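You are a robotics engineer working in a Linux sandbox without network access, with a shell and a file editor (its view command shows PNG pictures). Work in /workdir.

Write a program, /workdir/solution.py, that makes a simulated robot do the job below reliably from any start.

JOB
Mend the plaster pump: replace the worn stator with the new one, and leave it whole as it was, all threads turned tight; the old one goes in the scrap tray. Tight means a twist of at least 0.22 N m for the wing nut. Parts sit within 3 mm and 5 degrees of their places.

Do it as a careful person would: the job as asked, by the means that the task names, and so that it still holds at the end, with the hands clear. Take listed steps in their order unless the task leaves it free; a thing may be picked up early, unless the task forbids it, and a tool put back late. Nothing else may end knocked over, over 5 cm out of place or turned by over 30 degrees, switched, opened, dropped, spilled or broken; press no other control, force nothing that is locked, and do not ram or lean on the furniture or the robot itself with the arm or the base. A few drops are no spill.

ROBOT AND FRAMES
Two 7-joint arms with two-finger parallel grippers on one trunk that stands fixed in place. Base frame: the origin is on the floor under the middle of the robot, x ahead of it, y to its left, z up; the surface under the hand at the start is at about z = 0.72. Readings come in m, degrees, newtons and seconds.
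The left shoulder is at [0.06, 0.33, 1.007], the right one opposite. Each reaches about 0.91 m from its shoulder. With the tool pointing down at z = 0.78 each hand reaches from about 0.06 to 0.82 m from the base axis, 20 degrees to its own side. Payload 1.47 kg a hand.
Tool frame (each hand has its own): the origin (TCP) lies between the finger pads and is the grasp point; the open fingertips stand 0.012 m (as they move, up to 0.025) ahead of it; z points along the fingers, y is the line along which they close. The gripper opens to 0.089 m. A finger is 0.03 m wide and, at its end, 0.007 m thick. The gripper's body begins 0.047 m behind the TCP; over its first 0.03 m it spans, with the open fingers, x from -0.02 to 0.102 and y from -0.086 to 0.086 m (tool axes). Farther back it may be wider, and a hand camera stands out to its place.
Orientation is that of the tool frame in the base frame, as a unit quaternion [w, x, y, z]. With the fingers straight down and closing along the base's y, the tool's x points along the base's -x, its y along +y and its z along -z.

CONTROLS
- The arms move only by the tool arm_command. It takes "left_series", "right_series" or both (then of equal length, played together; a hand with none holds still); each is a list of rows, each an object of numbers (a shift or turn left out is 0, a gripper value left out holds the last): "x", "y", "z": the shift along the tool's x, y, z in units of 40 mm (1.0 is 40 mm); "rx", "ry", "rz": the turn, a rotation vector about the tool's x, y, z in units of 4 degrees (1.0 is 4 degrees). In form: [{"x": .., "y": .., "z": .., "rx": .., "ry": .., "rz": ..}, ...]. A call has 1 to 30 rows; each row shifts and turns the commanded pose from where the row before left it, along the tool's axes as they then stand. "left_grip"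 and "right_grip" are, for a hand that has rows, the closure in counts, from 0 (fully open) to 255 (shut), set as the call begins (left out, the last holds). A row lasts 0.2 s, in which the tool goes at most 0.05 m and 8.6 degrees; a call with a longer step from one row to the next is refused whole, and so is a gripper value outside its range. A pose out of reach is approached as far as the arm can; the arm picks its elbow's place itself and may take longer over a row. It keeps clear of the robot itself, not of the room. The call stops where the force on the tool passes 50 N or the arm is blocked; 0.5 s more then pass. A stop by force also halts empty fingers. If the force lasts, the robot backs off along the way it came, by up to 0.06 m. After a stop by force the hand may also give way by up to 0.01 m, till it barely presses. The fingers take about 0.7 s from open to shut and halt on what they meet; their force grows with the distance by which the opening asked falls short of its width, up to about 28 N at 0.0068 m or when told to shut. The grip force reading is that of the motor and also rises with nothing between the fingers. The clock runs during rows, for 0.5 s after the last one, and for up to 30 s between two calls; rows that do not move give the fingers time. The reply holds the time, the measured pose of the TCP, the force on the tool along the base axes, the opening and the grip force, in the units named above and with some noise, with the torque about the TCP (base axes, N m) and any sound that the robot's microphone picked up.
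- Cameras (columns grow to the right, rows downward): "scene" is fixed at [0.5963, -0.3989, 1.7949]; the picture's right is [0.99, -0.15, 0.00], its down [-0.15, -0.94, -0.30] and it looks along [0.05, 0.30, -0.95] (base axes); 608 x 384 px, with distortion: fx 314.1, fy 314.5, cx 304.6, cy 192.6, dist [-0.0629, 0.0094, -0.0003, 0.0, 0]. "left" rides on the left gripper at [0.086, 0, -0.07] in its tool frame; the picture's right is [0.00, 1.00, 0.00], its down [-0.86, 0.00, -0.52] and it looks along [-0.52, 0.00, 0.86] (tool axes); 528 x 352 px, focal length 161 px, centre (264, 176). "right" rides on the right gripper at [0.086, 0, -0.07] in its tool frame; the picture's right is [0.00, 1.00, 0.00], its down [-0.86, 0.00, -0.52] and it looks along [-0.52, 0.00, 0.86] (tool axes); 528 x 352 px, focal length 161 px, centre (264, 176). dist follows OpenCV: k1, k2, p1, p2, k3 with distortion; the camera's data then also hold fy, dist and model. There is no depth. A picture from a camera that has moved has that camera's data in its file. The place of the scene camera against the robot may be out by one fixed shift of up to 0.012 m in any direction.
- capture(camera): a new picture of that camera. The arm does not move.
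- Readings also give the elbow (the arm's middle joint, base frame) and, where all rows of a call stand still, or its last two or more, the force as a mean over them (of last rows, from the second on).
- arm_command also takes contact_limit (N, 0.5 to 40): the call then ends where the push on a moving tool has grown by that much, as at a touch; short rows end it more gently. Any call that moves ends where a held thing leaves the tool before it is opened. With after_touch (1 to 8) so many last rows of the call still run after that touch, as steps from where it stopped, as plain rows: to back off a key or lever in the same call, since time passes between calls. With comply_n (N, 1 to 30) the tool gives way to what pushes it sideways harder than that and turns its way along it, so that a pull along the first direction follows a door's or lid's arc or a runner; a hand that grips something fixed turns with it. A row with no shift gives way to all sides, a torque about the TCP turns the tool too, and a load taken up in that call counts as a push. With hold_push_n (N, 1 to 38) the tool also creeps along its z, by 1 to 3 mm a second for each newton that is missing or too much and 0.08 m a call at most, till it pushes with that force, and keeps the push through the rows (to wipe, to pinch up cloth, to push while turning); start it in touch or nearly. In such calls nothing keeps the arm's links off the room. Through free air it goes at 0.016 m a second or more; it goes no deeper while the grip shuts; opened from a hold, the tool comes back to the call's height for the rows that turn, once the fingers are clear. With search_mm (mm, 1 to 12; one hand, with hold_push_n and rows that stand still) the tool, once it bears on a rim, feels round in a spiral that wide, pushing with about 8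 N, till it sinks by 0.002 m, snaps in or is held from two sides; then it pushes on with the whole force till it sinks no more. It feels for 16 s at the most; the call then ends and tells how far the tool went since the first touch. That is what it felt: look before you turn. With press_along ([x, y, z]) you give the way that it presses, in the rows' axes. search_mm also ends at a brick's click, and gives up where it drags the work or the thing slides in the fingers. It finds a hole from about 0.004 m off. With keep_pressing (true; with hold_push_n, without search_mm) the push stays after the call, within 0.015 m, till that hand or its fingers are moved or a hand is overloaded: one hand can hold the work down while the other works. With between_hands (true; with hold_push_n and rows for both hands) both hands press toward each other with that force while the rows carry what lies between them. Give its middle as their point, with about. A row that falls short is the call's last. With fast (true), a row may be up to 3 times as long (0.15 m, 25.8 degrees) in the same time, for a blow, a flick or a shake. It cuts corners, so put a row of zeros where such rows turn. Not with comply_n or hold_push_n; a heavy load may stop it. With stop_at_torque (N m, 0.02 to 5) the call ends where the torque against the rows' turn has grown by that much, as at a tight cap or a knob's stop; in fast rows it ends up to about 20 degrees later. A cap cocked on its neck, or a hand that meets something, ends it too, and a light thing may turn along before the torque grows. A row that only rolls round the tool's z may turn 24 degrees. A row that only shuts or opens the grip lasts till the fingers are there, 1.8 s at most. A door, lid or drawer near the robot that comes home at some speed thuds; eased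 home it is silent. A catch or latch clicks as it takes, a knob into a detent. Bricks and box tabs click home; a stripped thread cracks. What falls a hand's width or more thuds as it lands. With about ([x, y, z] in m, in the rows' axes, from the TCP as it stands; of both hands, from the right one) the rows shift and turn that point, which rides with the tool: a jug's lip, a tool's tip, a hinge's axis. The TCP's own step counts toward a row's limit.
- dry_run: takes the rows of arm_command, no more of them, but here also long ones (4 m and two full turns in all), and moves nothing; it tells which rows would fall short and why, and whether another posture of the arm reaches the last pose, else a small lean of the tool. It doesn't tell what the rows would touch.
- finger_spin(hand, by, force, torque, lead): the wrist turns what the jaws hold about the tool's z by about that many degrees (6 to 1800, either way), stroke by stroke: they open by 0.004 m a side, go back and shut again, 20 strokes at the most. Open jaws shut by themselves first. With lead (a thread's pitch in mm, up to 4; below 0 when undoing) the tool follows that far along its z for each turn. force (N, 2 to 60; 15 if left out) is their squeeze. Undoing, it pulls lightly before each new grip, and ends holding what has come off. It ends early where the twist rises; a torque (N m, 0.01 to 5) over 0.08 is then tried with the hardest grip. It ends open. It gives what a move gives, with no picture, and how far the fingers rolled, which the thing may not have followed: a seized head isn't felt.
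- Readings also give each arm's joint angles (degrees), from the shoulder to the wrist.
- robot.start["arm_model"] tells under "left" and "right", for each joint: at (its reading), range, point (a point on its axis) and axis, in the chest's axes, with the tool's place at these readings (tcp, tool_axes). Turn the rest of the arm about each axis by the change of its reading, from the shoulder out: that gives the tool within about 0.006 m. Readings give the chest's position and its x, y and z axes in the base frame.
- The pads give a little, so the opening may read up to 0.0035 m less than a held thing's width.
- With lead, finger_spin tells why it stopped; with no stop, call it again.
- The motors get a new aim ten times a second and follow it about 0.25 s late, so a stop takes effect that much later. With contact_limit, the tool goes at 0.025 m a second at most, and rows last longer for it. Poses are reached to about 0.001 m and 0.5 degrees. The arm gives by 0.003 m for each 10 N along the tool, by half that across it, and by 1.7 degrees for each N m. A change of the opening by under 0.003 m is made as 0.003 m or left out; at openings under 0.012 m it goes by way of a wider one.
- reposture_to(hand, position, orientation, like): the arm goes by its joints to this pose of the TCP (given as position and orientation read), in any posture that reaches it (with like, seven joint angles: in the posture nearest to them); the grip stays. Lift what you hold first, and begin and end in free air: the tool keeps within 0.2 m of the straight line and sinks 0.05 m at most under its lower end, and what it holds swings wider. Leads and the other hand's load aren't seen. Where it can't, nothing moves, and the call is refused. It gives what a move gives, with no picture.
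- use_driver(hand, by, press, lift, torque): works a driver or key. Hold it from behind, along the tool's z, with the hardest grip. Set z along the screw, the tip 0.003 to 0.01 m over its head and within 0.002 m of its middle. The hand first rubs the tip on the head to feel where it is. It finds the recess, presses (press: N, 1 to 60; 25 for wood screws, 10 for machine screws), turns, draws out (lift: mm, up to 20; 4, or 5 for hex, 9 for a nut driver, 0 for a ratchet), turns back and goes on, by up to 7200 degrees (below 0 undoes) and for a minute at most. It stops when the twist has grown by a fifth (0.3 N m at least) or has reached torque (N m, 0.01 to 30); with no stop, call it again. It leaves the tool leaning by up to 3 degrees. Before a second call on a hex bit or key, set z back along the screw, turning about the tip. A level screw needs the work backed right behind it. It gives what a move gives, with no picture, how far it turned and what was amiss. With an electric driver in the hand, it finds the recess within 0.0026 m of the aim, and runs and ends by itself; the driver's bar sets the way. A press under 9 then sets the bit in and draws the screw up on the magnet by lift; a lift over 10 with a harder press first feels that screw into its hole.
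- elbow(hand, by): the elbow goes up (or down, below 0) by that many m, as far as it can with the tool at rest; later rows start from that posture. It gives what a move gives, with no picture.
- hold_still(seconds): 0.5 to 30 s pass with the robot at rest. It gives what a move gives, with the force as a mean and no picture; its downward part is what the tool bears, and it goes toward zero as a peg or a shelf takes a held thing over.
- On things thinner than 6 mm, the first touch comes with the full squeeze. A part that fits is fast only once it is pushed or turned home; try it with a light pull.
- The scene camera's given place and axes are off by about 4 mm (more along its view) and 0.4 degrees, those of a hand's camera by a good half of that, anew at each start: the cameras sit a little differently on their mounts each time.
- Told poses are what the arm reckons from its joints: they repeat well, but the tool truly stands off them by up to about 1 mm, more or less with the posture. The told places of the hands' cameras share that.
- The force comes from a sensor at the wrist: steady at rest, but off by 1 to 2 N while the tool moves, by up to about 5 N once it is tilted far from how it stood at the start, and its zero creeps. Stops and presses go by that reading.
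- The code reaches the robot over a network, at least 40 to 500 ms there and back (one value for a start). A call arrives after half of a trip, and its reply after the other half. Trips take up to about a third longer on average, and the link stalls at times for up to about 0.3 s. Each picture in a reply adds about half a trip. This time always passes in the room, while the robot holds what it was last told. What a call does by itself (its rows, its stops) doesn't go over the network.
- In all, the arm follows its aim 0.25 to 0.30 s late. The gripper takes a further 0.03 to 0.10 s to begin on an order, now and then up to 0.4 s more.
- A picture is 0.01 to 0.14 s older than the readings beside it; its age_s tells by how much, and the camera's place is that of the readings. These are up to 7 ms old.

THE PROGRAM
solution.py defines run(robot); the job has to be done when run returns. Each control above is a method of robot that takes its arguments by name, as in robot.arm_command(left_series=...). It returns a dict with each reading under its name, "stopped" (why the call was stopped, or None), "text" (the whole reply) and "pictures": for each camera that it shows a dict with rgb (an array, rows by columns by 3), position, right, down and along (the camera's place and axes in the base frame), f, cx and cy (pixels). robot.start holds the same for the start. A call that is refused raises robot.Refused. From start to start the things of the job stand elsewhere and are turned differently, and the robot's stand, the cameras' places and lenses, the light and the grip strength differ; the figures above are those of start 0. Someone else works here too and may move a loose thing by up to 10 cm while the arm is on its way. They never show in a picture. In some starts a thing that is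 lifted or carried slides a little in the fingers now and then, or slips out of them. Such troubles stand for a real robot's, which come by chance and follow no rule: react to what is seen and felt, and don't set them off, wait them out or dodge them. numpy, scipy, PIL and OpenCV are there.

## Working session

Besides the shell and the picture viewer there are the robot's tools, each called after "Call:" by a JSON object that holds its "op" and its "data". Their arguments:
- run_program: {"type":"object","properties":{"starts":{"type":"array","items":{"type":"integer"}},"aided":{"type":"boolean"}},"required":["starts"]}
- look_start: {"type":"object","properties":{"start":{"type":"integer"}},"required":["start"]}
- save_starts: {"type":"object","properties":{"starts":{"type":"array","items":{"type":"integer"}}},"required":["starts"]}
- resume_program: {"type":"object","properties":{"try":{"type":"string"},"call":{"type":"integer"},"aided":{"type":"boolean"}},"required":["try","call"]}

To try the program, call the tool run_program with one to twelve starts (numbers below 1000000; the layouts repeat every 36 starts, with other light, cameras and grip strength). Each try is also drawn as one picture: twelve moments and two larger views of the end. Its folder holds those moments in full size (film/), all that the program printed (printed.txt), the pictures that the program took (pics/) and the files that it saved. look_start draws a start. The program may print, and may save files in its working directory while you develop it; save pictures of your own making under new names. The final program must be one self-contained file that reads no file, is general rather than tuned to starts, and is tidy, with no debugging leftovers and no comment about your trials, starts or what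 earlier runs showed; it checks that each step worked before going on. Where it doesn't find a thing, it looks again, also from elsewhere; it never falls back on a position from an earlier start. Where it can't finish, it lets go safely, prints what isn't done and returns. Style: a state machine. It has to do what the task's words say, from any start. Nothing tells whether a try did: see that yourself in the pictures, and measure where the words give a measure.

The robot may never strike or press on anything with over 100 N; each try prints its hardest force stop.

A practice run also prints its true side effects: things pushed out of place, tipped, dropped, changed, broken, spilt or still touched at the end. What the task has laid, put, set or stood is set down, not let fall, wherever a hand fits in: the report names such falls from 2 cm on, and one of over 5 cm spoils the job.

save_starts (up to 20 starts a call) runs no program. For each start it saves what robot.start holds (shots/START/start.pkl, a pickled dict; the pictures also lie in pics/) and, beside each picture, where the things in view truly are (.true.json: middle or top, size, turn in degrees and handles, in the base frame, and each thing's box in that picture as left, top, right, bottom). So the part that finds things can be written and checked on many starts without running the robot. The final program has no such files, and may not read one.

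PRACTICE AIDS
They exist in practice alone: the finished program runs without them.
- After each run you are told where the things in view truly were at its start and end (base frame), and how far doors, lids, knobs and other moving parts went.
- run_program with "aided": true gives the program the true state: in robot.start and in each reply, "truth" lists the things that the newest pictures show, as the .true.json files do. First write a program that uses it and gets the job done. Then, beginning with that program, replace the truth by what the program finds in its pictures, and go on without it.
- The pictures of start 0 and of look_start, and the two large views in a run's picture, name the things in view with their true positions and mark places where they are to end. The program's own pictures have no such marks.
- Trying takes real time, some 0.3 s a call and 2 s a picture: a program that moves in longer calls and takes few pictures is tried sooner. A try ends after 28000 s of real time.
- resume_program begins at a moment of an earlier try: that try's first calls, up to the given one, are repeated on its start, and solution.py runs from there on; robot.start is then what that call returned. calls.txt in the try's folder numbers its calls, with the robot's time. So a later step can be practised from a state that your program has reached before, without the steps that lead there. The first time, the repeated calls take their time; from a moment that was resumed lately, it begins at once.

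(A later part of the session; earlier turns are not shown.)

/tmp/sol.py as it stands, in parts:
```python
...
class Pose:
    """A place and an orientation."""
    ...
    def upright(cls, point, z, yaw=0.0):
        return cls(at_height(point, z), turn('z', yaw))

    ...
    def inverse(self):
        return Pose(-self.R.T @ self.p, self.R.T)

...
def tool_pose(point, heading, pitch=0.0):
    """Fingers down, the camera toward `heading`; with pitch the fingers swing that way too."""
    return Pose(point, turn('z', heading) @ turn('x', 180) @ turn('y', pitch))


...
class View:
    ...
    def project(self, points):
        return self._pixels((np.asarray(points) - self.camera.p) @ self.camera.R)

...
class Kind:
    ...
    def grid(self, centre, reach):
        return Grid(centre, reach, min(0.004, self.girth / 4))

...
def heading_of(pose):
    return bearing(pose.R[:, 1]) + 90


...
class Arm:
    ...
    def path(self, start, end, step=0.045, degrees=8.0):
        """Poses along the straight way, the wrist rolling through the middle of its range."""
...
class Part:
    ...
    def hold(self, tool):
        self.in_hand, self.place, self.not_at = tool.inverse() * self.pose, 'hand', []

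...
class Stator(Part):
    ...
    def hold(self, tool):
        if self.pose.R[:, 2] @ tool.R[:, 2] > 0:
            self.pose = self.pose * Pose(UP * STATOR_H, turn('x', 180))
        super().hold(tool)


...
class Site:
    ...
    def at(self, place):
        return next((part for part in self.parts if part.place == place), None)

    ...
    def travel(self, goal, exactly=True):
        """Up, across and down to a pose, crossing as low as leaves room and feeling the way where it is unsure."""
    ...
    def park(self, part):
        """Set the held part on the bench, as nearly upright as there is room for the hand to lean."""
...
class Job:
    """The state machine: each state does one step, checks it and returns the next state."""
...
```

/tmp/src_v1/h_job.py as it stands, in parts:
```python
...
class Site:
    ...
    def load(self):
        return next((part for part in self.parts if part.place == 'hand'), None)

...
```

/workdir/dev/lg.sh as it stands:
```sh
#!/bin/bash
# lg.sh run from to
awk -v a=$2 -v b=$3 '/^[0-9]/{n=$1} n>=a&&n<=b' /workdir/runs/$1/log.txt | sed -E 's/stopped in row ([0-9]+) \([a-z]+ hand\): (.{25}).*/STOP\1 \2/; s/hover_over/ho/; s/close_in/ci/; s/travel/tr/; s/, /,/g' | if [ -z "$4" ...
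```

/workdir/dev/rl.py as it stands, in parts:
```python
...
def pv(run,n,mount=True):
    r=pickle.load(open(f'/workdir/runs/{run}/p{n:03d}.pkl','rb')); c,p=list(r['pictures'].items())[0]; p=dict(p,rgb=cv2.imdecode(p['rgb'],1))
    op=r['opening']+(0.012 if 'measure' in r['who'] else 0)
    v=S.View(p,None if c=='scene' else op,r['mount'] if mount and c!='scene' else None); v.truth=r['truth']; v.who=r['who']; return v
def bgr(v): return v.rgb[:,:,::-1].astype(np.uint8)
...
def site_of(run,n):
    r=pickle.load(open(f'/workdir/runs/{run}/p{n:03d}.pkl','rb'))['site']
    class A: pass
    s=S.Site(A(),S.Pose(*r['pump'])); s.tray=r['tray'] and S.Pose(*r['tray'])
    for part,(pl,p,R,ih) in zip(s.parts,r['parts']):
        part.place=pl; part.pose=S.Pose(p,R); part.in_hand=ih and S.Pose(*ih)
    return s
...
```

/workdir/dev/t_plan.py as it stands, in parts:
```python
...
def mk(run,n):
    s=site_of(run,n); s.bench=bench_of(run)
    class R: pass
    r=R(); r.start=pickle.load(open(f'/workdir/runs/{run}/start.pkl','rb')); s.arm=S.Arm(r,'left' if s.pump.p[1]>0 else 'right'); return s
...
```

```bash
cd /workdir && dev/lg.sh 024_start123 205 330 | grep -v 'scan/' | cut -c1-200 | head -120
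```

```text
205 t496 fit_flange/fit/over_seat/tr/align r1 [0.5651,0.4145,0.9007] h0.5 l1 F [-0.2,-0.1,-3.5] T0.00 o0.0621   
      # {'outle': [([0.564,0.415,0.904],0.0,0)]}
206 t497 fit_flange/fit/over_seat/tr/align r1 [0.5651,0.4145,0.9007] h0.5 l1 F [0.1,0.0,-3.8] T0.00 o0.0621   
207 t500 fit_flange/fit/push_home/feel r11 [0.5659,0.4152,0.8662] h0.5 l1 F [0.1,-0.1,-2.8] T0.00 o0.0621  STOP11 the force on the tool cha
      # {'outle': [([0.565,0.415,0.869],1.0,1)]}
208 fit_flange/fit/push_home/measure_load/look PIC
      # {'outle': [([0.565,0.415,0.869],0.0,1)]}
209 t502 fit_flange/fit/push_home/let_go/release/jaws/pause r2 [0.5659,0.4152,0.8662] h0.5 l1 F [0.2,0.1,-1.0] T-0.01 o0.0864   
      # {'outle': [([0.565,0.415,0.869],0.0,0)]}
210 t503 fit_flange/fit/push_home/let_go/back_off r4 [0.5646,0.4146,0.9266] h0.5 l1 F [-0.4,0.2,-0.8] T0.00 o0.0864   
211 t507 start_nut/pick/ci/tr r14 [0.5665,0.2909,0.8179] h-59.9 l0 F [0.5,-0.1,-0.4] T0.00 o0.0867   
212 start_nut/pick/ci/look PIC
213 t508 start_nut/pick/ci/align r1 [0.5642,0.2889,0.8171] h-61.8 l0 F [0.0,0.1,-1.0] T0.01 o0.0864   
214 t509 start_nut/pick/ci/align r1 [0.5642,0.2879,0.8185] h-61.8 l0 F [0.1,-0.2,-0.9] T0.00 o0.0864   
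215 t512 start_nut/pick/ci r12 [0.5638,0.2882,0.7577] h-61.8 l0 F [-0.1,0.1,-0.5] T0.00 o0.0285   
216 t513 start_nut/pick/take/jaws/pause r2 [0.5638,0.2882,0.7577] h-61.8 l0 F [-0.1,0.4,-0.8] T0.00 o0.0045   
      # {'wing ': [([0.564,0.288,0.732],-62.0,1),([0.64,0.541,0.731],30.0,0)]}
217 t515 start_nut/pick/feel r7 [0.5633,0.2887,0.7881] h-61.8 l0 F [0.4,-0.1,-1.0] T-0.01 o0.0045   
      # {'wing ': [([0.564,0.288,0.762],-62.0,0),([0.64,0.541,0.731],30.0,0)]}
218 t516 start_nut/pick/pause r2 [0.5635,0.2886,0.7879] h-61.8 l0 F [0.0,-0.2,-0.9] T0.00 o0.0045   
!!! inject wing nut 15 29
219 t524 start_nut/tr r29 [0.5375,0.3481,0.9526] h15.5 l2 F [0.0,0.0,-1.0] T-0.01 o0.0000  INJECTED DROP 
      # {'wing ': [([0.548,0.355,0.728],-26.0,90),([0.64,0.541,0.731],30.0,0)]}
!!! start_nut: the part slipped out of the fingers
220 t525 recover/release/jaws/pause r2 [0.5375,0.3481,0.9526] h15.5 l2 F [0.1,-0.1,-0.8] T-0.02 o0.0240   
221 t526 recover/back_off r1 [0.538,0.3481,0.9696] h15.5 l2 F [-0.2,0.1,-1.1] T0.00 o0.0240   
229 t569 stand_up/pick/ci/tr r12 [0.5413,0.3348,0.8074] h-108.3 l30 F [0.1,-0.3,-0.6] T0.01 o0.0890   
230 stand_up/pick/ci/look PIC
!!! stand_up: the wing nut is not where it was
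231 t570 recover/back_off r2 [0.5345,0.3164,0.8421] h-108.5 l30 F [0.0,-0.1,-0.8] T-0.01 o0.0890   
239 t614 stand_up/pick/ci/tr r30 [0.5598,0.3282,0.9698] h-69.5 l30 F [0.0,0.0,-0.7] T0.01 o0.0890   
240 t616 stand_up/pick/ci/tr r5 [0.5594,0.3269,0.8015] h-69.1 l30 F [-0.1,-0.4,-1.2] T0.00 o0.0890   
241 stand_up/pick/ci/look PIC
242 t617 stand_up/pick/ci/align r1 [0.5589,0.3265,0.8017] h-71.3 l30 F [0.2,-0.1,-0.8] T0.03 o0.0890   
243 t618 stand_up/pick/ci/align r1 [0.5592,0.3272,0.8017] h-71.4 l30 F [0.0,0.0,-1.0] T0.03 o0.0890   
244 t621 stand_up/pick/ci r12 [0.5513,0.3511,0.7601] h-71.3 l30 F [-0.9,-0.7,1.0] T0.01 o0.0518  STOP12 the force on the tool cha
!!! stand_up: the fingers met something on the way to the wing nut
245 t622 recover/back_off r3 [0.5574,0.3318,0.795] h-71.2 l30 F [-0.1,0.3,-0.7] T0.02 o0.0518   
253 t668 stand_up/pick/ci/tr r30 [0.5581,0.3274,0.9693] h-69.7 l30 F [-0.5,0.1,-0.9] T-0.03 o0.0890   
254 t670 stand_up/pick/ci/tr r5 [0.5583,0.327,0.8009] h-69.5 l30 F [-0.4,-0.2,-0.8] T-0.02 o0.0890   
255 stand_up/pick/ci/look PIC
256 t671 stand_up/pick/ci/align r1 [0.5584,0.3272,0.8014] h-70.1 l30 F [-0.4,0.0,-0.9] T-0.02 o0.0890   
257 t672 stand_up/pick/ci/align r1 [0.5583,0.3272,0.8014] h-70.5 l30 F [-0.2,0.1,-0.5] T0.00 o0.0890   
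258 t675 stand_up/pick/ci r12 [0.5498,0.3502,0.7598] h-70.7 l30 F [-0.7,-0.9,-0.1] T-0.04 o0.0518  STOP12 the force on the tool cha
!!! stand_up: the fingers met something on the way to the wing nut
259 t676 recover/back_off r2 [0.5566,0.3314,0.794] h-70.7 l30 F [0.1,0.0,-0.7] T0.02 o0.0518   
267 t722 stand_up/pick/ci/tr r30 [0.5595,0.3277,0.97] h-69.8 l30 F [-0.7,0.4,-0.7] T-0.03 o0.0890   
268 t724 stand_up/pick/ci/tr r5 [0.5591,0.327,0.8016] h-69.6 l30 F [-0.1,0.8,-1.2] T0.02 o0.0890   
269 stand_up/pick/ci/look PIC
270 t725 stand_up/pick/ci/align r1 [0.5589,0.3279,0.8015] h-71.5 l30 F [-0.4,0.1,-0.4] T-0.01 o0.0890   
271 t726 stand_up/pick/ci/align r1 [0.559,0.3279,0.8017] h-71.5 l30 F [-0.5,0.3,-0.6] T-0.01 o0.0890   
272 t729 stand_up/pick/ci r13 [0.5502,0.3508,0.7601] h-71.5 l30 F [-0.5,-0.3,-0.4] T-0.07 o0.0518  STOP13 the force on the tool cha
!!! stand_up: the fingers met something on the way to the wing nut
273 t730 recover/back_off r2 [0.5566,0.3312,0.7942] h-71.5 l30 F [-0.4,0.3,-0.6] T-0.01 o0.0518   
281 t776 stand_up/pick/ci/tr r30 [0.5597,0.3271,0.9699] h-70.3 l30 F [-0.3,0.2,-0.6] T0.00 o0.0890   
282 t778 stand_up/pick/ci/tr r5 [0.5591,0.3279,0.8017] h-70.0 l30 F [-0.4,0.4,-0.5] T0.00 o0.0890   
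283 stand_up/pick/ci/look PIC
284 t779 stand_up/pick/ci/align r1 [0.559,0.3276,0.8019] h-70.6 l30 F [-0.9,0.1,-0.4] T-0.05 o0.0890   
285 t780 stand_up/pick/ci/align r1 [0.5589,0.3278,0.8019] h-70.1 l30 F [-0.4,0.1,-0.6] T-0.02 o0.0890   
286 t783 stand_up/pick/ci r13 [0.5506,0.3503,0.7602] h-70.1 l30 F [-0.9,-0.5,0.2] T-0.03 o0.0518  STOP12 the force on the tool cha
!!! stand_up: the fingers met something on the way to the wing nut
287 t784 recover/back_off r3 [0.5575,0.332,0.7947] h-70.0 l30 F [-0.2,0.0,-0.8] T-0.01 o0.0518   
295 t831 stand_up/pick/ci/tr r30 [0.5399,0.3379,0.9699] h-71.5 l25 F [-0.5,0.2,-0.5] T-0.02 o0.0890   
296 t834 stand_up/pick/ci/tr r11 [0.5388,0.3316,0.8004] h-113.6 l30 F [-0.8,-0.4,-0.1] T-0.06 o0.0890   
297 stand_up/pick/ci/look PIC
298 t835 stand_up/pick/ci/align r1 [0.5364,0.3326,0.8007] h-116.7 l30 F [-0.6,0.2,-0.3] T-0.05 o0.0890   
299 t836 stand_up/pick/ci/align r1 [0.5366,0.3325,0.8007] h-116.5 l30 F [-0.5,0.0,-0.4] T-0.05 o0.0890   
300 t839 stand_up/pick/ci r13 [0.5479,0.3543,0.7583] h-116.7 l30 F [-0.6,-0.1,0.3] T-0.04 o0.0627  STOP13 the force on the tool cha
!!! stand_up: the fingers met something on the way to the wing nut
301 t840 recover/back_off r3 [0.5374,0.3369,0.7926] h-116.5 l30 F [-0.5,0.0,-0.4] T-0.03 o0.0627   
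309 t885 stand_up/pick/ci/tr r30 [0.5583,0.3289,0.9701] h-69.6 l30 F [-0.4,0.2,-0.7] T-0.02 o0.0890   
310 t887 stand_up/pick/ci/tr r5 [0.5588,0.3275,0.8019] h-69.5 l30 F [-0.2,-0.1,-0.1] T0.00 o0.0890   
311 stand_up/pick/ci/look PIC
312 t888 stand_up/pick/ci/align r1 [0.557,0.328,0.8017] h-70.5 l30 F [0.0,0.2,-0.4] T0.01 o0.0890   
313 t888 stand_up/pick/ci/align r1 [0.5581,0.3277,0.8018] h-71.1 l30 F [-0.3,0.0,-0.6] T-0.02 o0.0890   
314 t892 stand_up/pick/ci r13 [0.551,0.3502,0.76] h-71.1 l30 F [-1.1,-1.2,1.0] T0.00 o0.0518  STOP13 the force on the tool cha
!!! stand_up: the fingers met something on the way to the wing nut
315 t893 recover/back_off r3 [0.5571,0.3314,0.7938] h-71.1 l30 F [0.0,0.3,-0.6] T0.01 o0.0518   
323 t939 stand_up/pick/ci/tr r30 [0.5391,0.3375,0.9696] h-73.0 l25 F [-0.3,0.0,-1.1] T-0.02 o0.0890   
324 t942 stand_up/pick/ci/tr r11 [0.5375,0.3337,0.7999] h-114.5 l30 F [-0.9,-0.1,-0.6] T-0.05 o0.0890   
325 stand_up/pick/ci/look PIC
326 t943 stand_up/pick/ci/align r1 [0.536,0.333,0.8001] h-116.8 l30 F [-0.5,-0.2,-0.6] T-0.04 o0.0890   
327 t944 stand_up/pick/ci/align r1 [0.5368,0.3327,0.8012] h-116.8 l30 F [-0.5,0.0,-0.8] T-0.05 o0.0890   
328 t947 stand_up/pick/ci r13 [0.5489,0.3541,0.7585] h-116.8 l30 F [-0.8,-0.4,0.4] T-0.03 o0.0634  STOP13 the force on the tool cha
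!!! stand_up: the fingers met something on the way to the wing nut
329 t948 recover/back_off r2 [0.538,0.3377,0.7925] h-116.7 l30 F [-0.7,-0.1,-0.4] T-0.05 o0.0627   
```

```bash
cd /workdir && dev/lg.sh 024_start119 80 130 | grep -v 'scan/' | cut -c1-200; cat dev/t_gr.py dev/t_plan.py dev/t_search.py
```

```text
80 t224 unscrew_nut/screw/roll r11 [0.6727,0.3141,0.9017] h98.6 l0 F [2.2,0.3,-0.1] T0.00 o0.0043   
      # {'wing ': [([0.612,0.19,0.731],-60.0,0),([0.673,0.315,0.875],99.0,0)]}
81 t226 unscrew_nut/feel r7 [0.6717,0.3143,0.9128] h98.4 l0 F [-0.1,0.3,-0.5] T-0.01 o0.0043   
      # {'wing ': [([0.612,0.19,0.731],-60.0,0),([0.672,0.315,0.887],98.0,0)]}
!!! inject wing nut 4 30
82 t232 unscrew_nut/park/put_down/tr r30 [0.6479,0.2954,0.9744] h74.6 l0 F [0.0,0.3,-0.2] T0.00 o0.0000  INJECTED DROP 
      # {'wing ': [([0.612,0.19,0.731],-60.0,0),([0.658,0.307,0.867],97.0,0)]}
!!! unscrew_nut: the part slipped out of the fingers
83 t233 recover/release/jaws/pause r2 [0.6479,0.2954,0.9744] h74.6 l0 F [0.0,0.3,-0.2] T-0.01 o0.0241   
84 t234 recover/back_off r1 [0.6479,0.2954,0.9744] h74.6 l0 F [0.1,0.4,-0.2] T0.00 o0.0241   
92 t274 stand_up/pick/ci/tr r10 [0.657,0.3063,0.9542] h-83.1 l0 F [0.2,0.1,0.2] T0.00 o0.0889   
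93 stand_up/pick/ci/look PIC
94 t275 stand_up/pick/ci/align r1 [0.6568,0.3063,0.9528] h-83.1 l0 F [-0.1,0.3,0.1] T0.01 o0.0889   
95 t278 stand_up/pick/ci r12 [0.6569,0.3061,0.912] h-83.1 l0 F [-0.2,0.2,0.0] T-0.01 o0.0284  STOP10 the force on the tool cha
      # {'outle': [([0.614,0.316,0.869],0.0,0)],'wing ': [([0.612,0.19,0.731],-60.0,0),([0.657,0.308,0.867],97.0,0)]}
!!! stand_up: the fingers met something on the way to the wing nut
96 t279 recover/back_off r2 [0.6567,0.306,0.9517] h-83.1 l0 F [0.4,0.3,-0.4] T0.00 o0.0284   
104 t319 stand_up/pick/ci/tr r7 [0.6559,0.3079,0.954] h97.0 l0 F [0.0,0.4,0.0] T-0.01 o0.0886   
105 stand_up/pick/ci/look PIC
106 t320 stand_up/pick/ci/align r1 [0.6561,0.3079,0.9537] h97.0 l0 F [0.1,0.4,0.2] T-0.01 o0.0886   
107 t321 stand_up/pick/ci/align r1 [0.6563,0.3062,0.9539] h97.0 l0 F [0.1,0.3,0.0] T0.00 o0.0886   
108 t323 stand_up/pick/ci r12 [0.6564,0.3048,0.9098] h97.0 l0 F [1.6,-0.2,-0.8] T0.00 o0.0281  STOP11 the force on the tool cha
      # {'outle': [([0.614,0.316,0.869],0.0,1)],'wing ': [([0.612,0.19,0.731],-60.0,0),([0.657,0.308,0.869],97.0,1)]}
!!! stand_up: the fingers met something on the way to the wing nut
109 t324 recover/back_off r2 [0.6557,0.3065,0.9507] h97.0 l0 F [-0.1,0.5,-0.2] T-0.01 o0.0284   
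      # {'outle': [([0.614,0.316,0.869],0.0,0)],'wing ': [([0.612,0.19,0.731],-60.0,0),([0.657,0.308,0.867],97.0,0)]}
117 t368 stand_up/pick/ci/tr r28 [0.6556,0.3095,0.954] h68.5 l0 F [0.1,0.4,0.0] T0.00 o0.0889   
118 stand_up/pick/ci/look PIC
119 t369 stand_up/pick/ci/align r1 [0.6556,0.3095,0.954] h68.4 l0 F [0.1,0.3,-0.1] T0.00 o0.0889   
120 t369 stand_up/pick/ci/align r1 [0.6567,0.3062,0.9544] h67.8 l0 F [0.0,0.5,0.0] T-0.01 o0.0889   
121 t372 stand_up/pick/ci r12 [0.6569,0.3065,0.9129] h68.0 l0 F [0.5,0.3,0.1] T0.00 o0.0288  STOP11 the force on the tool cha
!!! stand_up: the fingers met something on the way to the wing nut
122 t373 recover/back_off r3 [0.6562,0.3064,0.9526] h68.0 l0 F [0.1,0.3,-0.3] T-0.01 o0.0288   
130 t414 stand_up/pick/ci/tr r13 [0.6549,0.3079,0.953] h-55.9 l0 F [-0.1,0.5,0.0] T-0.01 o0.0889   
from t_plan import *
for a in sys.argv[1:]:
    run,n=a.split(':'); s=mk(run,int(n)); part=s.at('astray'); v=pv(run,int(n))
    print(a,part.name,s.pump.inverse()(part.middle).round(3),'yaw %.0f tilt %.0f'%(part.pose.yaw,np.degrees(np.arccos(part.pose.R[2,2]))),[(t['centre'],t['yaw'],t['tilt']) for t in tru(v,N.get(part.name,part.name))])
    G=part.grasps(part.pose); room,merit=s.rate([g.tool for g in G],[g.width for g in G],part)
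    merit+=[0.03*g.worth-g.cost-0.1*S.apart(g.tool.p,part.middle)-0.01*abs(g.tool.R[2,1]) for g in G]
    print(len(G),np.isfinite(room).sum())
    for i in np.argsort(-merit)[:8]:
        g=G[i]; f,b=S.hand_points(S.released(g.width)); print('  w%.3f worth %d cost %.3f h%.0f lean %.0f room %.0f merit %.3f'%(g.width,g.worth,g.cost,S.wrap(S.heading_of(g.tool)),g.tool.lean,room[i]*1e3,merit[i]),'bench room %.0f %.0f'%(1e3*s.bench.room(g.tool(f),[]),1e3*s.bench.room(g.tool(b),[])))
from t_search import *
import copy
def mk(run,n):
    s=site_of(run,n); s.bench=bench_of(run)
    class R: pass
    r=R(); r.start=pickle.load(open(f'/workdir/runs/{run}/start.pkl','rb')); s.arm=S.Arm(r,'left' if s.pump.p[1]>0 else 'right'); return s
def do(s,part,tag='',steps=4):
    for _ in range(steps):
        t0=time.time(); s.failed=[]
        try: g=s.best_grasp(part)[0]
        except S.Trouble as e: print(tag,part.name,e); return
        room=s.rate([g.tool],[g.width],part)[0][0]; ih=g.tool.inverse()*part.pose
        txt='%s %s tilt %.0f: w %.3f worth %.2f lean %.0f roll %.0f room %.0f tcp %s'%(tag,part.name,np.degrees(np.arccos(np.clip(part.pose.R[2,2],-1,1))),g.width,g.worth,g.tool.lean,s.arm.roll_of(g.tool),room*1e3,(ih.inverse().p*1e3).round().astype(int))
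        if g.worth==S.READY and _>0: print(txt,'%.1fs'%(time.time()-t0)); return
        part.hold(g.tool); s.arm.opening=g.width; p=None
        while part.most_lean>0 and not p:
            w,rest=s.rest_for(part); p=s.parking(part,w,rest)
            if not p: part.most_lean-=15; txt+=' (less lean)'
        if not p: print(txt,'NO ROOM'); return
        tool=p*part.in_hand.inverse()
        print(txt,'-> %.2f at'%w,np.round(s.pump.inverse()(p.p),2)[:2],'tilt %.0f lean %.0f side %.0f roll %.0f %.1fs'%(np.degrees(np.arccos(np.clip(p.R[2,2],-1,1))),tool.lean,np.degrees(np.arcsin(tool.R[2,1])),s.arm.roll_of(tool),time.time()-t0),flush=True)
        part.pose=part.kind.bedded(p,45); part.place='bench'
        if g.worth==S.READY: return
if __name__=='__main__':
    for run in sys.argv[1:]:
        s=mk(run,[n for n,w in pics(run) if not w.startswith(('find_pump','survey'))][0])
        for part in s.nuts+[s.flange,s.worn]: part.place='pump'; part.pose=part.seat if part not in s.nuts else part.seat*S.Pose((0,0,0),S.turn('z',40))
        for part in s.nuts+[s.flange,s.worn,s.new]: do(s,part,'nominal')
        s.worn.place='astray'
        for part,rots in ((s.nuts[0],[S.turn('x',90),S.turn('x',180)]),(s.flange,[S.turn('x',111),S.turn('x',180)]),(s.new,[S.turn('y',90)]),(s.worn,[S.turn('y',90)])):
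            for rot in rots:
                for yaw in (0,100,220):
                    s2=copy.deepcopy(s); p2=s2.parts[s.parts.index(part)]
                    p2.pose=S.Pose.upright(part.middle,0.72,yaw)*part.shape.resting(rot); p2.place='astray'; do(s2,p2,'y%d'%yaw,1 if part is s.worn else 6)
import sys; sys.path.insert(0,'/workdir/dev')
from rl import *
N={'flange':'outlet flange'}
def case(run,n0):
    ns=[x for x in scans(run) if x[0]>=n0][0]
    s=site_of(run,ns[0]); part=s.at('astray') or s.worn
    V=[pv(run,n) for n in ns]; s.bench=bench_of(run)
    T={tuple(t['centre']):t for v in V for t in tru(v,N.get(part.name,part.name))}
    return ns,s,part,V,T
def one(run,n0,show=None):
    ns,s,part,V,T=case(run,n0); k=part.kind
    near=np.mean([v.camera.p for v in V],0); t0=time.time(); old=s.tray; before=[q.place for q in s.parts]; s.check_loose(V,near,0.2); mv=s.tray is not old; lost=[q.name for q,b in zip(s.parts,before) if q.place!=b]; lost and print("   lost",lost)
    p=s.search(part,V,near,0.3); pr=s.prisms(part); res='none'; dt=time.time()-t0
    if p:
        m=S.refine(k.shape,p,V,S.FREE,pr,reaches=(1.5,))[1]; s2=S.sweep(k.shape,[p],V,0,0.0015,pr,blur=0.7)[0][0]
        res='%s m%.2f s%.2f p%.2f tilt%.0f err%.0f'%(p(k.shape.middle).round(3),m,s2,k.painted(p,V,pr),np.degrees(np.arccos(np.clip(p.R[2,2],-1,1))),1e3*min([np.linalg.norm(p(k.shape.middle)-c) for c in T]+[9]))
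    print(run,ns[0],part.name,near[:2].round(2),[(t['centre'],t['tilt']) for t in T.values()],'->',res,'tray moved %.0f'%(1e3*S.apart(old.p,s.tray.p)) if mv else '','%.0fs'%dt,[('%.2f'%w,round(q[2]-0.72,3).item(),int(1e3*min(S.apart(q,c) for c in list(T)+[(9,9)]))) for w,q in []] if '-v' in sys.argv else '',flush=True)
    if show is not None:
        for v in V:
            if p: show.append(draw(v,[(k.shape,p)],hiders=pr,size=260,pad=25))
            elif T: show.append(draw(v,[(k.shape,S.Pose(np.array(list(T)[0])-k.shape.middle))],size=260,pad=35,hiders=k.shape.placed(S.Pose(np.array(list(T)[0])-k.shape.middle+(0,0,0.02)))))
    return p
if __name__=='__main__':
    ims=[]
    for a in [a for a in sys.argv[1:] if ':' in a]:
        r,n=a.split(':'); one(r if '_' in r else '019_start'+r,int(n),ims)
    cv2.imwrite('/tmp/a.png',grid(ims,6))
```

```bash
cd /workdir/dev && export OMP_NUM_THREADS=1 && cat > /tmp/v1.py <<'E'
import sys; sys.path.insert(0,'/workdir/dev')
from rl import *
ims=[]
for run,n in (('024_start123',241),('024_start123',297),('024_start119',93),('024_start119',118)):
    v=pv(run,n); s=site_of(run,n); part=s.at('astray')
    print(run,n,s.pump.p,s.pump.yaw,s.pump.inverse()(part.middle))
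    c=v.project(part.middle).astype(int); im=bgr(v); x0=max(0,c[0]-80); y0=max(0,c[1]-70)
    ims.append(cv2.resize(im[y0:y0+120,x0:x0+160],(640,480),interpolation=cv2.INTER_CUBIC))
cv2.imwrite('/tmp/a.png',grid(ims,2))
E
python3 /tmp/v1.py; python3 t_gr.py 024_start123:241 024_start119:93; cd ..; dev/lg.sh 024_start119 130 150 | cut -c1-200
```

```text
024_start123 241 [0.56551691 0.41607193 0.72      ] 0.1288101081968952 [-0.01696852 -0.05988388  0.00839488]
024_start123 297 [0.56551691 0.41607193 0.72      ] 0.1288101081968952 [-0.01679793 -0.06001105  0.00839488]
024_start119 93 [0.61419733 0.31435854 0.72      ] -0.3047041078920011 [ 0.04286436 -0.00767638  0.14642783]
024_start119 118 [0.61419733 0.31435854 0.72      ] -0.3047041078920011 [ 0.04163361 -0.0066525   0.14725653]
024_start123:241 wing nut [-0.017 -0.06   0.008] yaw 156 tilt 90 [([0.548, 0.355, 0.728], -26.0, 90), ([0.64, 0.541, 0.731], 30.0, 0)]
84 42
  w0.028 worth 2 cost 0.024 h-69 lean 30 room 3 merit 0.023 bench room 40 40
  w0.039 worth 2 cost 0.005 h-114 lean 30 room -5 merit -0.034 bench room 40 40
  w0.028 worth 2 cost 0.023 h-69 lean 15 room -12 merit -0.110 bench room 40 40
  w0.039 worth 2 cost 0.004 h-114 lean 15 room -14 merit -0.113 bench room 40 40
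  w0.039 worth 2 cost 0.008 h66 lean 45 room -16 merit -0.130 bench room 40 40
  w0.028 worth 2 cost 0.026 h111 lean 45 room -15 merit -0.144 bench room 40 40
  w0.028 worth 2 cost 0.012 h-46 lean 30 room -24 merit -0.208 bench room 40 40
  w0.039 worth 2 cost 0.005 h66 lean 30 room -25 merit -0.210 bench room 40 40
024_start119:93 wing nut [ 0.043 -0.008  0.146] yaw 97 tilt 0 [([0.612, 0.19, 0.731], -60.0, 0), ([0.658, 0.307, 0.867], 97.0, 0)]
34 23
  w0.004 worth 4 cost 0.000 h-83 lean 0 room 6 merit 0.123 bench room 40 40
  w0.004 worth 4 cost 0.000 h97 lean 0 room 6 merit 0.123 bench room 40 40
  w0.004 worth 4 cost 0.014 h-55 lean 0 room 6 merit 0.110 bench room 40 40
  w0.004 worth 4 cost 0.014 h69 lean 0 room 6 merit 0.110 bench room 40 40
  w0.004 worth 4 cost 0.014 h-111 lean 0 room 6 merit 0.109 bench room 40 40
  w0.004 worth 4 cost 0.014 h125 lean 0 room 6 merit 0.108 bench room 40 40
  w0.039 worth 3 cost 0.000 h7 lean 0 room 15 merit 0.105 bench room 40 40
  w0.039 worth 3 cost 0.000 h7 lean 15 room 11 merit 0.098 bench room 40 40
130 t414 stand_up/pick/ci/tr r13 [0.6549,0.3079,0.953] h-55.9 l0 F [-0.1,0.5,0.0] T-0.01 o0.0889   
131 stand_up/pick/ci/look PIC
132 t415 stand_up/pick/ci/align r1 [0.655,0.3077,0.9531] h-56.1 l0 F [0.1,0.5,0.0] T-0.01 o0.0889   
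133 t416 stand_up/pick/ci/align r1 [0.655,0.3077,0.9531] h-55.5 l0 F [0.1,0.4,-0.2] T-0.01 o0.0889   
134 t419 stand_up/pick/ci r13 [0.656,0.3081,0.8947] h-55.4 l0 F [-1.0,0.9,3.2] T0.00 o0.0284   
135 t421 stand_up/pick/take/jaws/pause r2 [0.6554,0.3074,0.8935] h-55.4 l0 F [0.1,1.1,2.4] T0.00 o0.0043   
      # {'wing ': [([0.612,0.19,0.731],-60.0,0),([0.656,0.307,0.867],125.0,0)]}
136 t423 stand_up/pick/feel r7 [0.6556,0.308,0.9239] h-55.4 l0 F [0.1,0.5,-0.5] T-0.01 o0.0043   
      # {'wing ': [([0.612,0.19,0.731],-60.0,0),([0.657,0.307,0.898],125.0,0)]}
137 t424 stand_up/pick/pause r2 [0.6558,0.3079,0.9229] h-55.4 l0 F [0.2,0.5,-0.4] T-0.01 o0.0043   
      # {'wing ': [([0.612,0.19,0.731],-60.0,0),([0.656,0.307,0.897],125.0,0)]}
138 t428 stand_up/park/put_down/tr r14 [0.689,0.1889,0.8032] h-29.5 l0 F [0.3,0.3,-0.5] T-0.01 o0.0043   
      # {'wing ': [([0.612,0.19,0.731],-60.0,0),([0.69,0.189,0.777],150.0,0)]}
139 t429 stand_up/park/put_down/align r1 [0.6892,0.1894,0.7896] h-29.5 l0 F [0.1,0.3,-0.3] T-0.01 o0.0043   
      # {'wing ': [([0.612,0.19,0.731],-60.0,0),([0.691,0.189,0.763],150.0,0)]}
140 t430 stand_up/park/put_down/align r1 [0.6882,0.1882,0.7875] h-29.5 l0 F [0.0,0.5,-0.4] T-0.02 o0.0043   
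      # {'wing ': [([0.612,0.19,0.731],-60.0,0),([0.69,0.188,0.761],150.0,0)]}
141 t434 stand_up/park/put_down/feel r28 [0.6885,0.1881,0.7578] h-29.5 l0 F [-0.1,0.3,0.4] T-0.01 o0.0043  STOP18 the force on the tool cha
      # {'wing ': [([0.612,0.19,0.731],-60.0,0),([0.69,0.188,0.732],150.0,0)]}
142 t435 stand_up/park/put_down/let_go/release/jaws/pause r2 [0.6885,0.1881,0.7576] h-29.5 l0 F [0.1,0.4,-0.1] T-0.01 o0.0281   
      # {'wing ': [([0.612,0.19,0.731],-60.0,0),([0.69,0.188,0.731],150.0,0)]}
143 t436 stand_up/park/put_down/let_go/back_off r3 [0.6883,0.1876,0.8175] h-29.5 l0 F [-0.2,0.3,-0.4] T0.00 o0.0281   
144 t439 lift_flange/pick/ci/tr r9 [0.6134,0.3141,0.9452] h-0.5 l0 F [0.1,0.4,-0.2] T-0.01 o0.0281   
145 t440 lift_flange/pick/ci/tr r4 [0.6139,0.3139,0.9249] h-0.6 l0 F [0.1,0.3,0.0] T-0.01 o0.0281   
146 t441 lift_flange/pick/ci/tr/align r1 [0.6138,0.3139,0.9251] h-0.6 l0 F [0.2,0.2,0.0] T-0.01 o0.0281   
147 t442 lift_flange/pick/ci/tr/align r1 [0.6139,0.3139,0.9252] h-0.1 l0 F [0.1,0.3,0.1] T-0.01 o0.0281   
148 t445 lift_flange/pick/ci r13 [0.6147,0.3142,0.8646] h-0.1 l0 F [0.3,0.4,0.1] T0.00 o0.0857   
149 t447 lift_flange/pick/take/jaws/pause r2 [0.6146,0.3143,0.8645] h-0.1 l0 F [0.1,0.4,0.0] T0.01 o0.0619   
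      # {'outle': [([0.614,0.315,0.869],0.0,0)]}
150 lift_flange/pick/measure_load/look PIC
```

View /tmp/a.png

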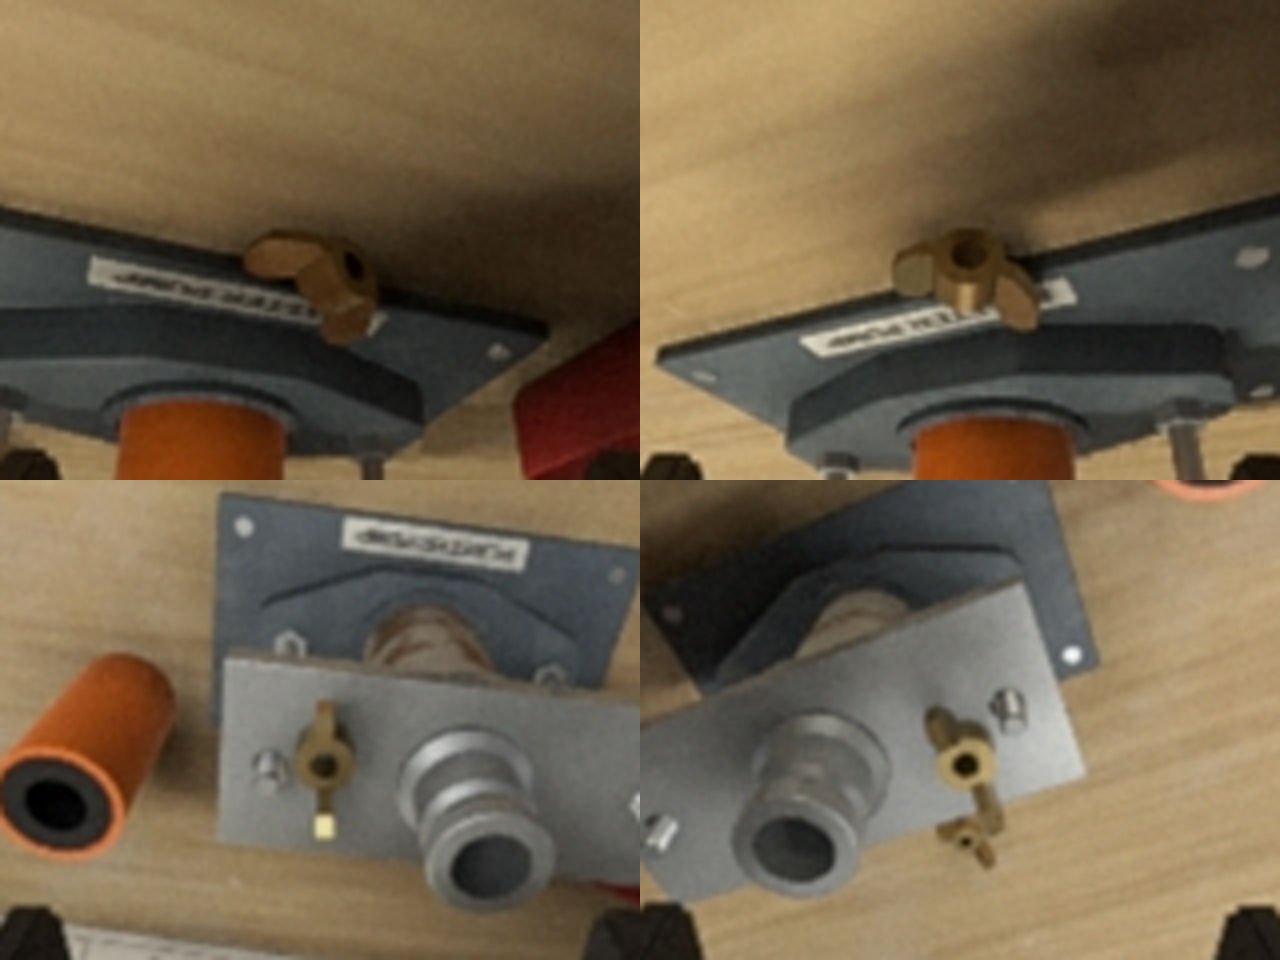

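```bash
cd /workdir/dev && export OMP_NUM_THREADS=1 && cat > /tmp/v2.py <<'E'
import sys; sys.path.insert(0,'/workdir/dev')
from t_plan import *
run='024_start112'
s=mk(run,52)
recs=pickle.load(open(f'/workdir/runs/{run}/recs.pkl','rb'))
r=[x for x in recs if x[0]==45][0]
arm=s.arm; arm.aim=arm.pose=S.Pose(r[3],r[4]); arm.opening=0.0044
nut=s.nuts[0]; print([p.place for p in s.parts])
nut.pose=S.Pose.upright(nut.seat.p,0.876,S.heading_of(arm.aim)); nut.hold(arm.pose)
def cmd(rows,grip,options):
    for i,row in enumerate(rows):
        d=np.linalg.norm([row[k] for k in 'xyz'])*40; a=np.linalg.norm([row[k] for k in ('rx','ry','rz')])*4
        print(i+1,'%.1f %.2f'%(d,a),row)
    raise SystemExit
arm._command=cmd
s.park(nut)
E
python3 /tmp/v2.py; grep -n '46' ../runs/024_start112/calls.txt | head -3 | cut -c1-300; ls ../runs/024_start112
```

```text
['astray', 'pump', 'pump', 'pump', 'bench']
1 20.0 0.00 {'x': 0.0025, 'y': 0.0025, 'z': -0.5, 'rx': -0.0, 'ry': 0.0, 'rz': -0.0}
2 20.0 0.00 {'x': 0.0, 'y': 0.0, 'z': -0.5, 'rx': -0.0, 'ry': 0.0, 'rz': -0.0}
3 0.0 0.00 {'x': 0.0, 'y': 0.0, 'z': 0.0, 'rx': 0.0, 'ry': 0.0, 'rz': 0.0}
4 6.1 7.90 {'x': -0.1225, 'y': -0.09, 'z': -0.0, 'rx': -0.0, 'ry': -0.0, 'rz': 1.975}
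5 6.1 7.80 {'x': -0.135, 'y': -0.0725, 'z': -0.0025, 'rx': -0.025, 'ry': -0.0, 'rz': 1.95}
6 6.1 7.90 {'x': -0.14250000000000002, 'y': -0.0525, 'z': 0.0, 'rx': 0.0, 'ry': -0.025, 'rz': 1.975}
7 6.0 7.90 {'x': -0.1475, 'y': -0.0325, 'z': -0.0, 'rx': -0.0, 'ry': 0.0, 'rz': 1.975}
8 6.1 7.80 {'x': -0.1525, 'y': -0.0125, 'z': -0.0, 'rx': -0.0, 'ry': 0.0, 'rz': 1.95}
9 6.1 7.90 {'x': -0.1525, 'y': 0.007499999999999999, 'z': -0.0025, 'rx': -0.025, 'ry': -0.0, 'rz': 1.975}
10 6.1 7.90 {'x': -0.15, 'y': 0.029999999999999995, 'z': 0.0, 'rx': -0.0, 'ry': -0.0, 'rz': 1.975}
11 6.1 7.80 {'x': -0.145, 'y': 0.05, 'z': 0.0, 'rx': -0.0, 'ry': -0.025, 'rz': 1.95}
12 6.0 7.90 {'x': -0.135, 'y': 0.0675, 'z': -0.0, 'rx': -0.025, 'ry': 0.0, 'rz': 1.975}
13 6.1 7.90 {'x': -0.125, 'y': 0.0875, 'z': -0.0, 'rx': 0.0, 'ry': 0.0, 'rz': 1.975}
14 6.1 7.80 {'x': -0.11249999999999999, 'y': 0.10250000000000001, 'z': -0.0, 'rx': -0.0, 'ry': -0.0, 'rz': 1.95}
15 6.1 7.90 {'x': -0.09749999999999999, 'y': 0.11750000000000001, 'z': -0.0, 'rx': -0.0, 'ry': -0.0, 'rz': 1.975}
16 6.1 7.80 {'x': -0.08, 'y': 0.13, 'z': -0.0, 'rx': -0.025, 'ry': -0.0, 'rz': 1.95}
17 6.1 7.90 {'x': -0.0625, 'y': 0.13999999999999999, 'z': -0.0, 'rx': -0.0, 'ry': -0.025, 'rz': 1.975}
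18 6.1 7.90 {'x': -0.042499999999999996, 'y': 0.1475, 'z': -0.0, 'rx': -0.0, 'ry': 0.0, 'rz': 1.975}
19 6.1 7.80 {'x': -0.0225, 'y': 0.15, 'z': 0.0, 'rx': -0.025, 'ry': -0.0, 'rz': 1.95}
20 6.1 7.90 {'x': -0.0, 'y': 0.1525, 'z': 0.0, 'rx': 0.0, 'ry': -0.0, 'rz': 1.975}
21 6.1 7.90 {'x': 0.02, 'y': 0.15, 'z': 0.0, 'rx': -0.0, 'ry': -0.0, 'rz': 1.975}
22 6.1 7.80 {'x': 0.04, 'y': 0.1475, 'z': 0.0025, 'rx': -0.025, 'ry': -0.025, 'rz': 1.95}
23 6.1 7.90 {'x': 0.05999999999999999, 'y': 0.13999999999999999, 'z': -0.0, 'rx': 0.0, 'ry': 0.0, 'rz': 1.975}
24 6.1 7.90 {'x': 0.08, 'y': 0.13, 'z': 0.0, 'rx': -0.0, 'ry': -0.0, 'rz': 1.975}
25 6.2 7.80 {'x': 0.09749999999999999, 'y': 0.11999999999999998, 'z': 0.0, 'rx': -0.0, 'ry': -0.0, 'rz': 1.95}
26 6.1 7.90 {'x': 0.11, 'y': 0.105, 'z': 0.0025, 'rx': -0.025, 'ry': -0.0, 'rz': 1.975}
27 6.1 7.90 {'x': 0.125, 'y': 0.0875, 'z': -0.0, 'rx': -0.0, 'ry': -0.025, 'rz': 1.975}
28 6.1 7.80 {'x': 0.135, 'y': 0.06999999999999999, 'z': 0.0, 'rx': -0.0, 'ry': 0.0, 'rz': 1.95}
29 6.0 7.90 {'x': 0.14250000000000002, 'y': 0.05, 'z': 0.0, 'rx': -0.025, 'ry': 0.0, 'rz': 1.975}
30 6.1 7.90 {'x': 0.15, 'y': 0.029999999999999995, 'z': 0.0025, 'rx': 0.0, 'ry': -0.0, 'rz': 1.975}
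46:46 126.6 s arm_command
110:110 346.3 s arm_command
111:111 346.5 s capture
calls.txt
film
film.png
log.txt
p005.pkl
p007.pkl
p009.pkl
p011.pkl
p013.pkl
p015.pkl
p052.pkl
p054.pkl
p062.pkl
p064.pkl
p066.pkl
p068.pkl
p083.pkl
p085.pkl
p087.pkl
p090.pkl
p105.pkl
p107.pkl
p109.pkl
p112.pkl
p127.pkl
p129.pkl
p131.pkl
p134.pkl
p192.pkl
p196.pkl
p214.pkl
p216.pkl
p218.pkl
p220.pkl
p227.pkl
p229.pkl
p234.pkl
p236.pkl
p243.pkl
p249.pkl
p251.pkl
p253.pkl
p256.pkl
p258.pkl
p260.pkl
p264.pkl
p277.pkl
p279.pkl
p281.pkl
p283.pkl
p290.pkl
p292.pkl
p298.pkl
p302.pkl
p309.pkl
p311.pkl
p317.pkl
p321.pkl
p367.pkl
p463.pkl
p465.pkl
p467.pkl
pics
printed.txt
recs.pkl
solution.py
start.pkl
```

```bash
cd /workdir/dev && export OMP_NUM_THREADS=1 && cat > /tmp/v2.py <<'E'
import sys; sys.path.insert(0,'/workdir/dev')
from t_plan import *
run='024_start112'
s=mk(run,52)
recs=pickle.load(open(f'/workdir/runs/{run}/recs.pkl','rb'))
r=[x for x in recs if x[0]==45][0]
arm=s.arm; arm.aim=arm.pose=start=S.Pose(r[3],r[4]); arm.opening=0.0044
nut=s.nuts[0]
nut.pose=S.Pose.upright(nut.seat.p,0.876,S.heading_of(arm.aim)); nut.hold(arm.pose)
worst=[0,0]
def cmd(rows,grip,options):
    for i,row in enumerate(rows):
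        d=np.linalg.norm([row[k] for k in 'xyz'])*40; a=np.linalg.norm([row[k] for k in ('rx','ry','rz')])*4
        worst[0]=max(worst[0],d); worst[1]=max(worst[1],a)
arm._command=cmd
rng=np.random.default_rng(0)
for i in range(200):
    arm.aim=start
    g=S.tool_pose(s.pump((rng.uniform(-.2,.2),rng.uniform(-.25,.1),0.08)),rng.uniform(0,360),rng.uniform(-1,1))
    s.travel(g,False)
print(worst)
E
python3 /tmp/v2.py; cd ..; grep -l 'steps farther' runs/*/printed.txt; sed -n 40,52p runs/024_start112/calls.txt; cat runs/024_start112/printed.txt | head
```

```text
[np.float64(30.052786892399848), np.float64(8.001249902359005)]
runs/007_start0/printed.txt
runs/009_start0/printed.txt
runs/015_start1/printed.txt
runs/015_start2/printed.txt
runs/015_start23/printed.txt
runs/015_start6/printed.txt
runs/024_start112/printed.txt
40 107.9 s arm_command
41 111.8 s arm_command
42 115.1 s arm_command
43 118.4 s arm_command
44 121.8 s arm_command
45 123.9 s arm_command
46 126.6 s arm_command
47 127.9 s arm_command
48 129.0 s arm_command
49 131.0 s arm_command
50 132.7 s arm_command
51 132.9 s capture
52 136.3 s arm_command
[46 t124] unscrew_nut: row 27 steps farther than a row can; nothing moved
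[47 t127] recover: the part slipped out of the fingers
[55 t138] look_for_part: the arm does not get there
[73 t207] stand_up: the part slipped in the fingers
[209 t621] scrap_stator: the part slipped out of the fingers
[244 t693] inject new stator 3 20
[244 t699] fit_stator: the part slipped out of the fingers
[272 t787] stand_up: the part slipped out of the fingers
[430 t1189] nut tightened to 0.38 N m
[442 t1208] nut tightened to 0.39 N m
```

```bash
cd /workdir; for r in 007_start0 009_start0 015_start1 015_start2 015_start23 015_start6; do echo $r; grep -h 'steps farther' runs/$r/printed.txt | head -3; n=$(grep -n -m1 'steps farther' runs/$r/log.txt | cut -d: -f1); [ -n "$n" ] && sed -n "$((n-3)),$((n+1))p" runs/$r/log.txt | cut -c1-200; done; diff <(sed -n '/def follow/,/def move/p' runs/024_start112/solution.py) <(sed -n '/def follow/,/def move/p' src/e_arm.py)
```

```text
007_start0
Refused: row 10 steps farther than a row can; nothing moved
009_start0
refused row 1 steps farther than a row can; nothing moved
refused row 1 steps farther than a row can; nothing moved
015_start1
0.002 row 1 steps farther than a row can; nothing moved
015_start2
0.002 row 1 steps farther than a row can; nothing moved
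015_start23
0.002 row 1 steps farther than a row can; nothing moved
015_start6
0.002 row 1 steps farther than a row can; nothing movedgrep: runs/007_start0/log.txt: No such file or directory
grep: runs/009_start0/log.txt: No such file or directory
grep: runs/015_start1/log.txt: No such file or directory
grep: runs/015_start2/log.txt: No such file or directory
grep: runs/015_start23/log.txt: No such file or directory
grep: runs/015_start6/log.txt: No such file or directory
```

```bash
cd /workdir/dev && export OMP_NUM_THREADS=1 && cat > /tmp/v3.py <<'E'
import sys; sys.path.insert(0,'/workdir/dev')
from rl import *
run='024_start112'
recs={r[0]:r for r in pickle.load(open(f'/workdir/runs/{run}/recs.pkl','rb'))}
class Ref(Exception): pass
class Fake:
    Refused=Ref
    def __init__(s): s.start=pickle.load(open(f'/workdir/runs/{run}/start.pkl','rb')); s.n=0
    def __getattr__(s,name):
        def call(**k):
            s.n+=1
            if s.n==46:
                pickle.dump(k,open('/tmp/k46.pkl','wb'))
                for i,row in enumerate(k['right_series']):
                    d=np.linalg.norm([row[k] for k in 'xyz'])*40; a=np.linalg.norm([row[k] for k in ('rx','ry','rz')])*4
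                    print(i+1,'%.1f %.2f'%(d,a),{q:round(v,3) for q,v in row.items()})
                raise SystemExit
            if name=='capture':
                r=pickle.load(open(f'/workdir/runs/{run}/p{s.n:03d}.pkl','rb'))
                return {'pictures':{c:dict(p,rgb=cv2.imdecode(p['rgb'],1)) for c,p in r['pictures'].items()}}
            h=k.get('hand') or ('left' if 'left_series' in k else 'right'); r=recs[s.n]
            x,y,z,w=S.Rotation.from_matrix(r[4]).as_quat()
            return {h+'_position':r[3],h+'_orientation':[w,x,y,z],h+'_ft_force':[0,0,0],h+'_torque':[0,0,0],h+'_opening':r[5],h+'_joint angles':[0,0,0,0,0,50,0],'stopped':None,'text':''}
        return call
S.Job(Fake()).run()
E
python3 /tmp/v3.py
```

```text
1 20.0 0.00 {'x': -0.0, 'y': 0.0, 'z': -0.5, 'rx': -0.0, 'ry': -0.0, 'rz': 0.0}
2 20.0 0.00 {'x': -0.0, 'y': 0.0, 'z': -0.5, 'rx': -0.0, 'ry': -0.0, 'rz': 0.0}
3 0.0 0.00 {'x': -0.0, 'y': 0.0, 'z': 0.0, 'rx': 0.0, 'ry': 0.0, 'rz': 0.0}
4 6.1 7.90 {'x': -0.122, 'y': -0.09, 'z': -0.0, 'rx': -0.0, 'ry': 0.0, 'rz': 1.975}
5 6.2 7.80 {'x': -0.135, 'y': -0.075, 'z': -0.0, 'rx': -0.0, 'ry': 0.0, 'rz': 1.95}
6 6.1 7.90 {'x': -0.143, 'y': -0.052, 'z': -0.0, 'rx': -0.0, 'ry': 0.0, 'rz': 1.975}
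7 6.1 7.80 {'x': -0.147, 'y': -0.035, 'z': -0.0, 'rx': -0.0, 'ry': 0.0, 'rz': 1.95}
8 6.1 7.90 {'x': -0.152, 'y': -0.015, 'z': -0.0, 'rx': -0.0, 'ry': 0.0, 'rz': 1.975}
9 6.1 7.90 {'x': -0.152, 'y': 0.007, 'z': -0.0, 'rx': -0.0, 'ry': 0.0, 'rz': 1.975}
10 6.1 7.80 {'x': -0.15, 'y': 0.03, 'z': -0.0, 'rx': -0.0, 'ry': 0.0, 'rz': 1.95}
11 6.1 7.90 {'x': -0.145, 'y': 0.048, 'z': -0.0, 'rx': -0.025, 'ry': 0.0, 'rz': 1.975}
12 6.1 7.80 {'x': -0.137, 'y': 0.068, 'z': -0.0, 'rx': 0.0, 'ry': 0.0, 'rz': 1.95}
13 6.1 7.90 {'x': -0.128, 'y': 0.085, 'z': -0.0, 'rx': 0.0, 'ry': 0.0, 'rz': 1.975}
14 6.1 7.90 {'x': -0.112, 'y': 0.103, 'z': -0.0, 'rx': 0.0, 'ry': 0.0, 'rz': 1.975}
15 6.1 7.80 {'x': -0.097, 'y': 0.118, 'z': 0.0, 'rx': 0.0, 'ry': 0.0, 'rz': 1.95}
16 6.2 7.90 {'x': -0.083, 'y': 0.13, 'z': 0.0, 'rx': -0.0, 'ry': 0.0, 'rz': 1.975}
17 6.0 7.80 {'x': -0.062, 'y': 0.137, 'z': 0.0, 'rx': -0.0, 'ry': 0.0, 'rz': 1.95}
18 6.2 7.90 {'x': -0.045, 'y': 0.147, 'z': 0.0, 'rx': -0.0, 'ry': 0.0, 'rz': 1.975}
19 6.1 7.90 {'x': -0.022, 'y': 0.15, 'z': 0.0, 'rx': -0.025, 'ry': 0.0, 'rz': 1.975}
20 6.2 7.80 {'x': -0.003, 'y': 0.155, 'z': 0.0, 'rx': 0.0, 'ry': 0.0, 'rz': 1.95}
21 6.1 7.90 {'x': 0.02, 'y': 0.15, 'z': 0.0, 'rx': -0.0, 'ry': -0.0, 'rz': 1.975}
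22 6.1 7.80 {'x': 0.037, 'y': 0.147, 'z': 0.003, 'rx': -0.0, 'ry': -0.0, 'rz': 1.95}
23 6.2 7.90 {'x': 0.06, 'y': 0.143, 'z': -0.0, 'rx': -0.025, 'ry': -0.0, 'rz': 1.975}
24 6.1 7.90 {'x': 0.077, 'y': 0.13, 'z': -0.0, 'rx': 0.0, 'ry': -0.0, 'rz': 1.975}
25 6.1 7.80 {'x': 0.095, 'y': 0.12, 'z': 0.0, 'rx': -0.0, 'ry': -0.0, 'rz': 1.95}
26 6.1 7.90 {'x': 0.11, 'y': 0.105, 'z': 0.0, 'rx': -0.025, 'ry': -0.0, 'rz': 1.975}
27 6.2 7.80 {'x': 0.125, 'y': 0.09, 'z': 0.003, 'rx': 0.0, 'ry': -0.025, 'rz': 1.95}
28 6.1 7.90 {'x': 0.135, 'y': 0.072, 'z': -0.0, 'rx': -0.0, 'ry': 0.0, 'rz': 1.975}
29 6.1 7.90 {'x': 0.143, 'y': 0.052, 'z': 0.0, 'rx': -0.0, 'ry': 0.0, 'rz': 1.975}
30 6.1 7.80 {'x': 0.15, 'y': 0.033, 'z': 0.0, 'rx': -0.025, 'ry': 0.0, 'rz': 1.95}
```

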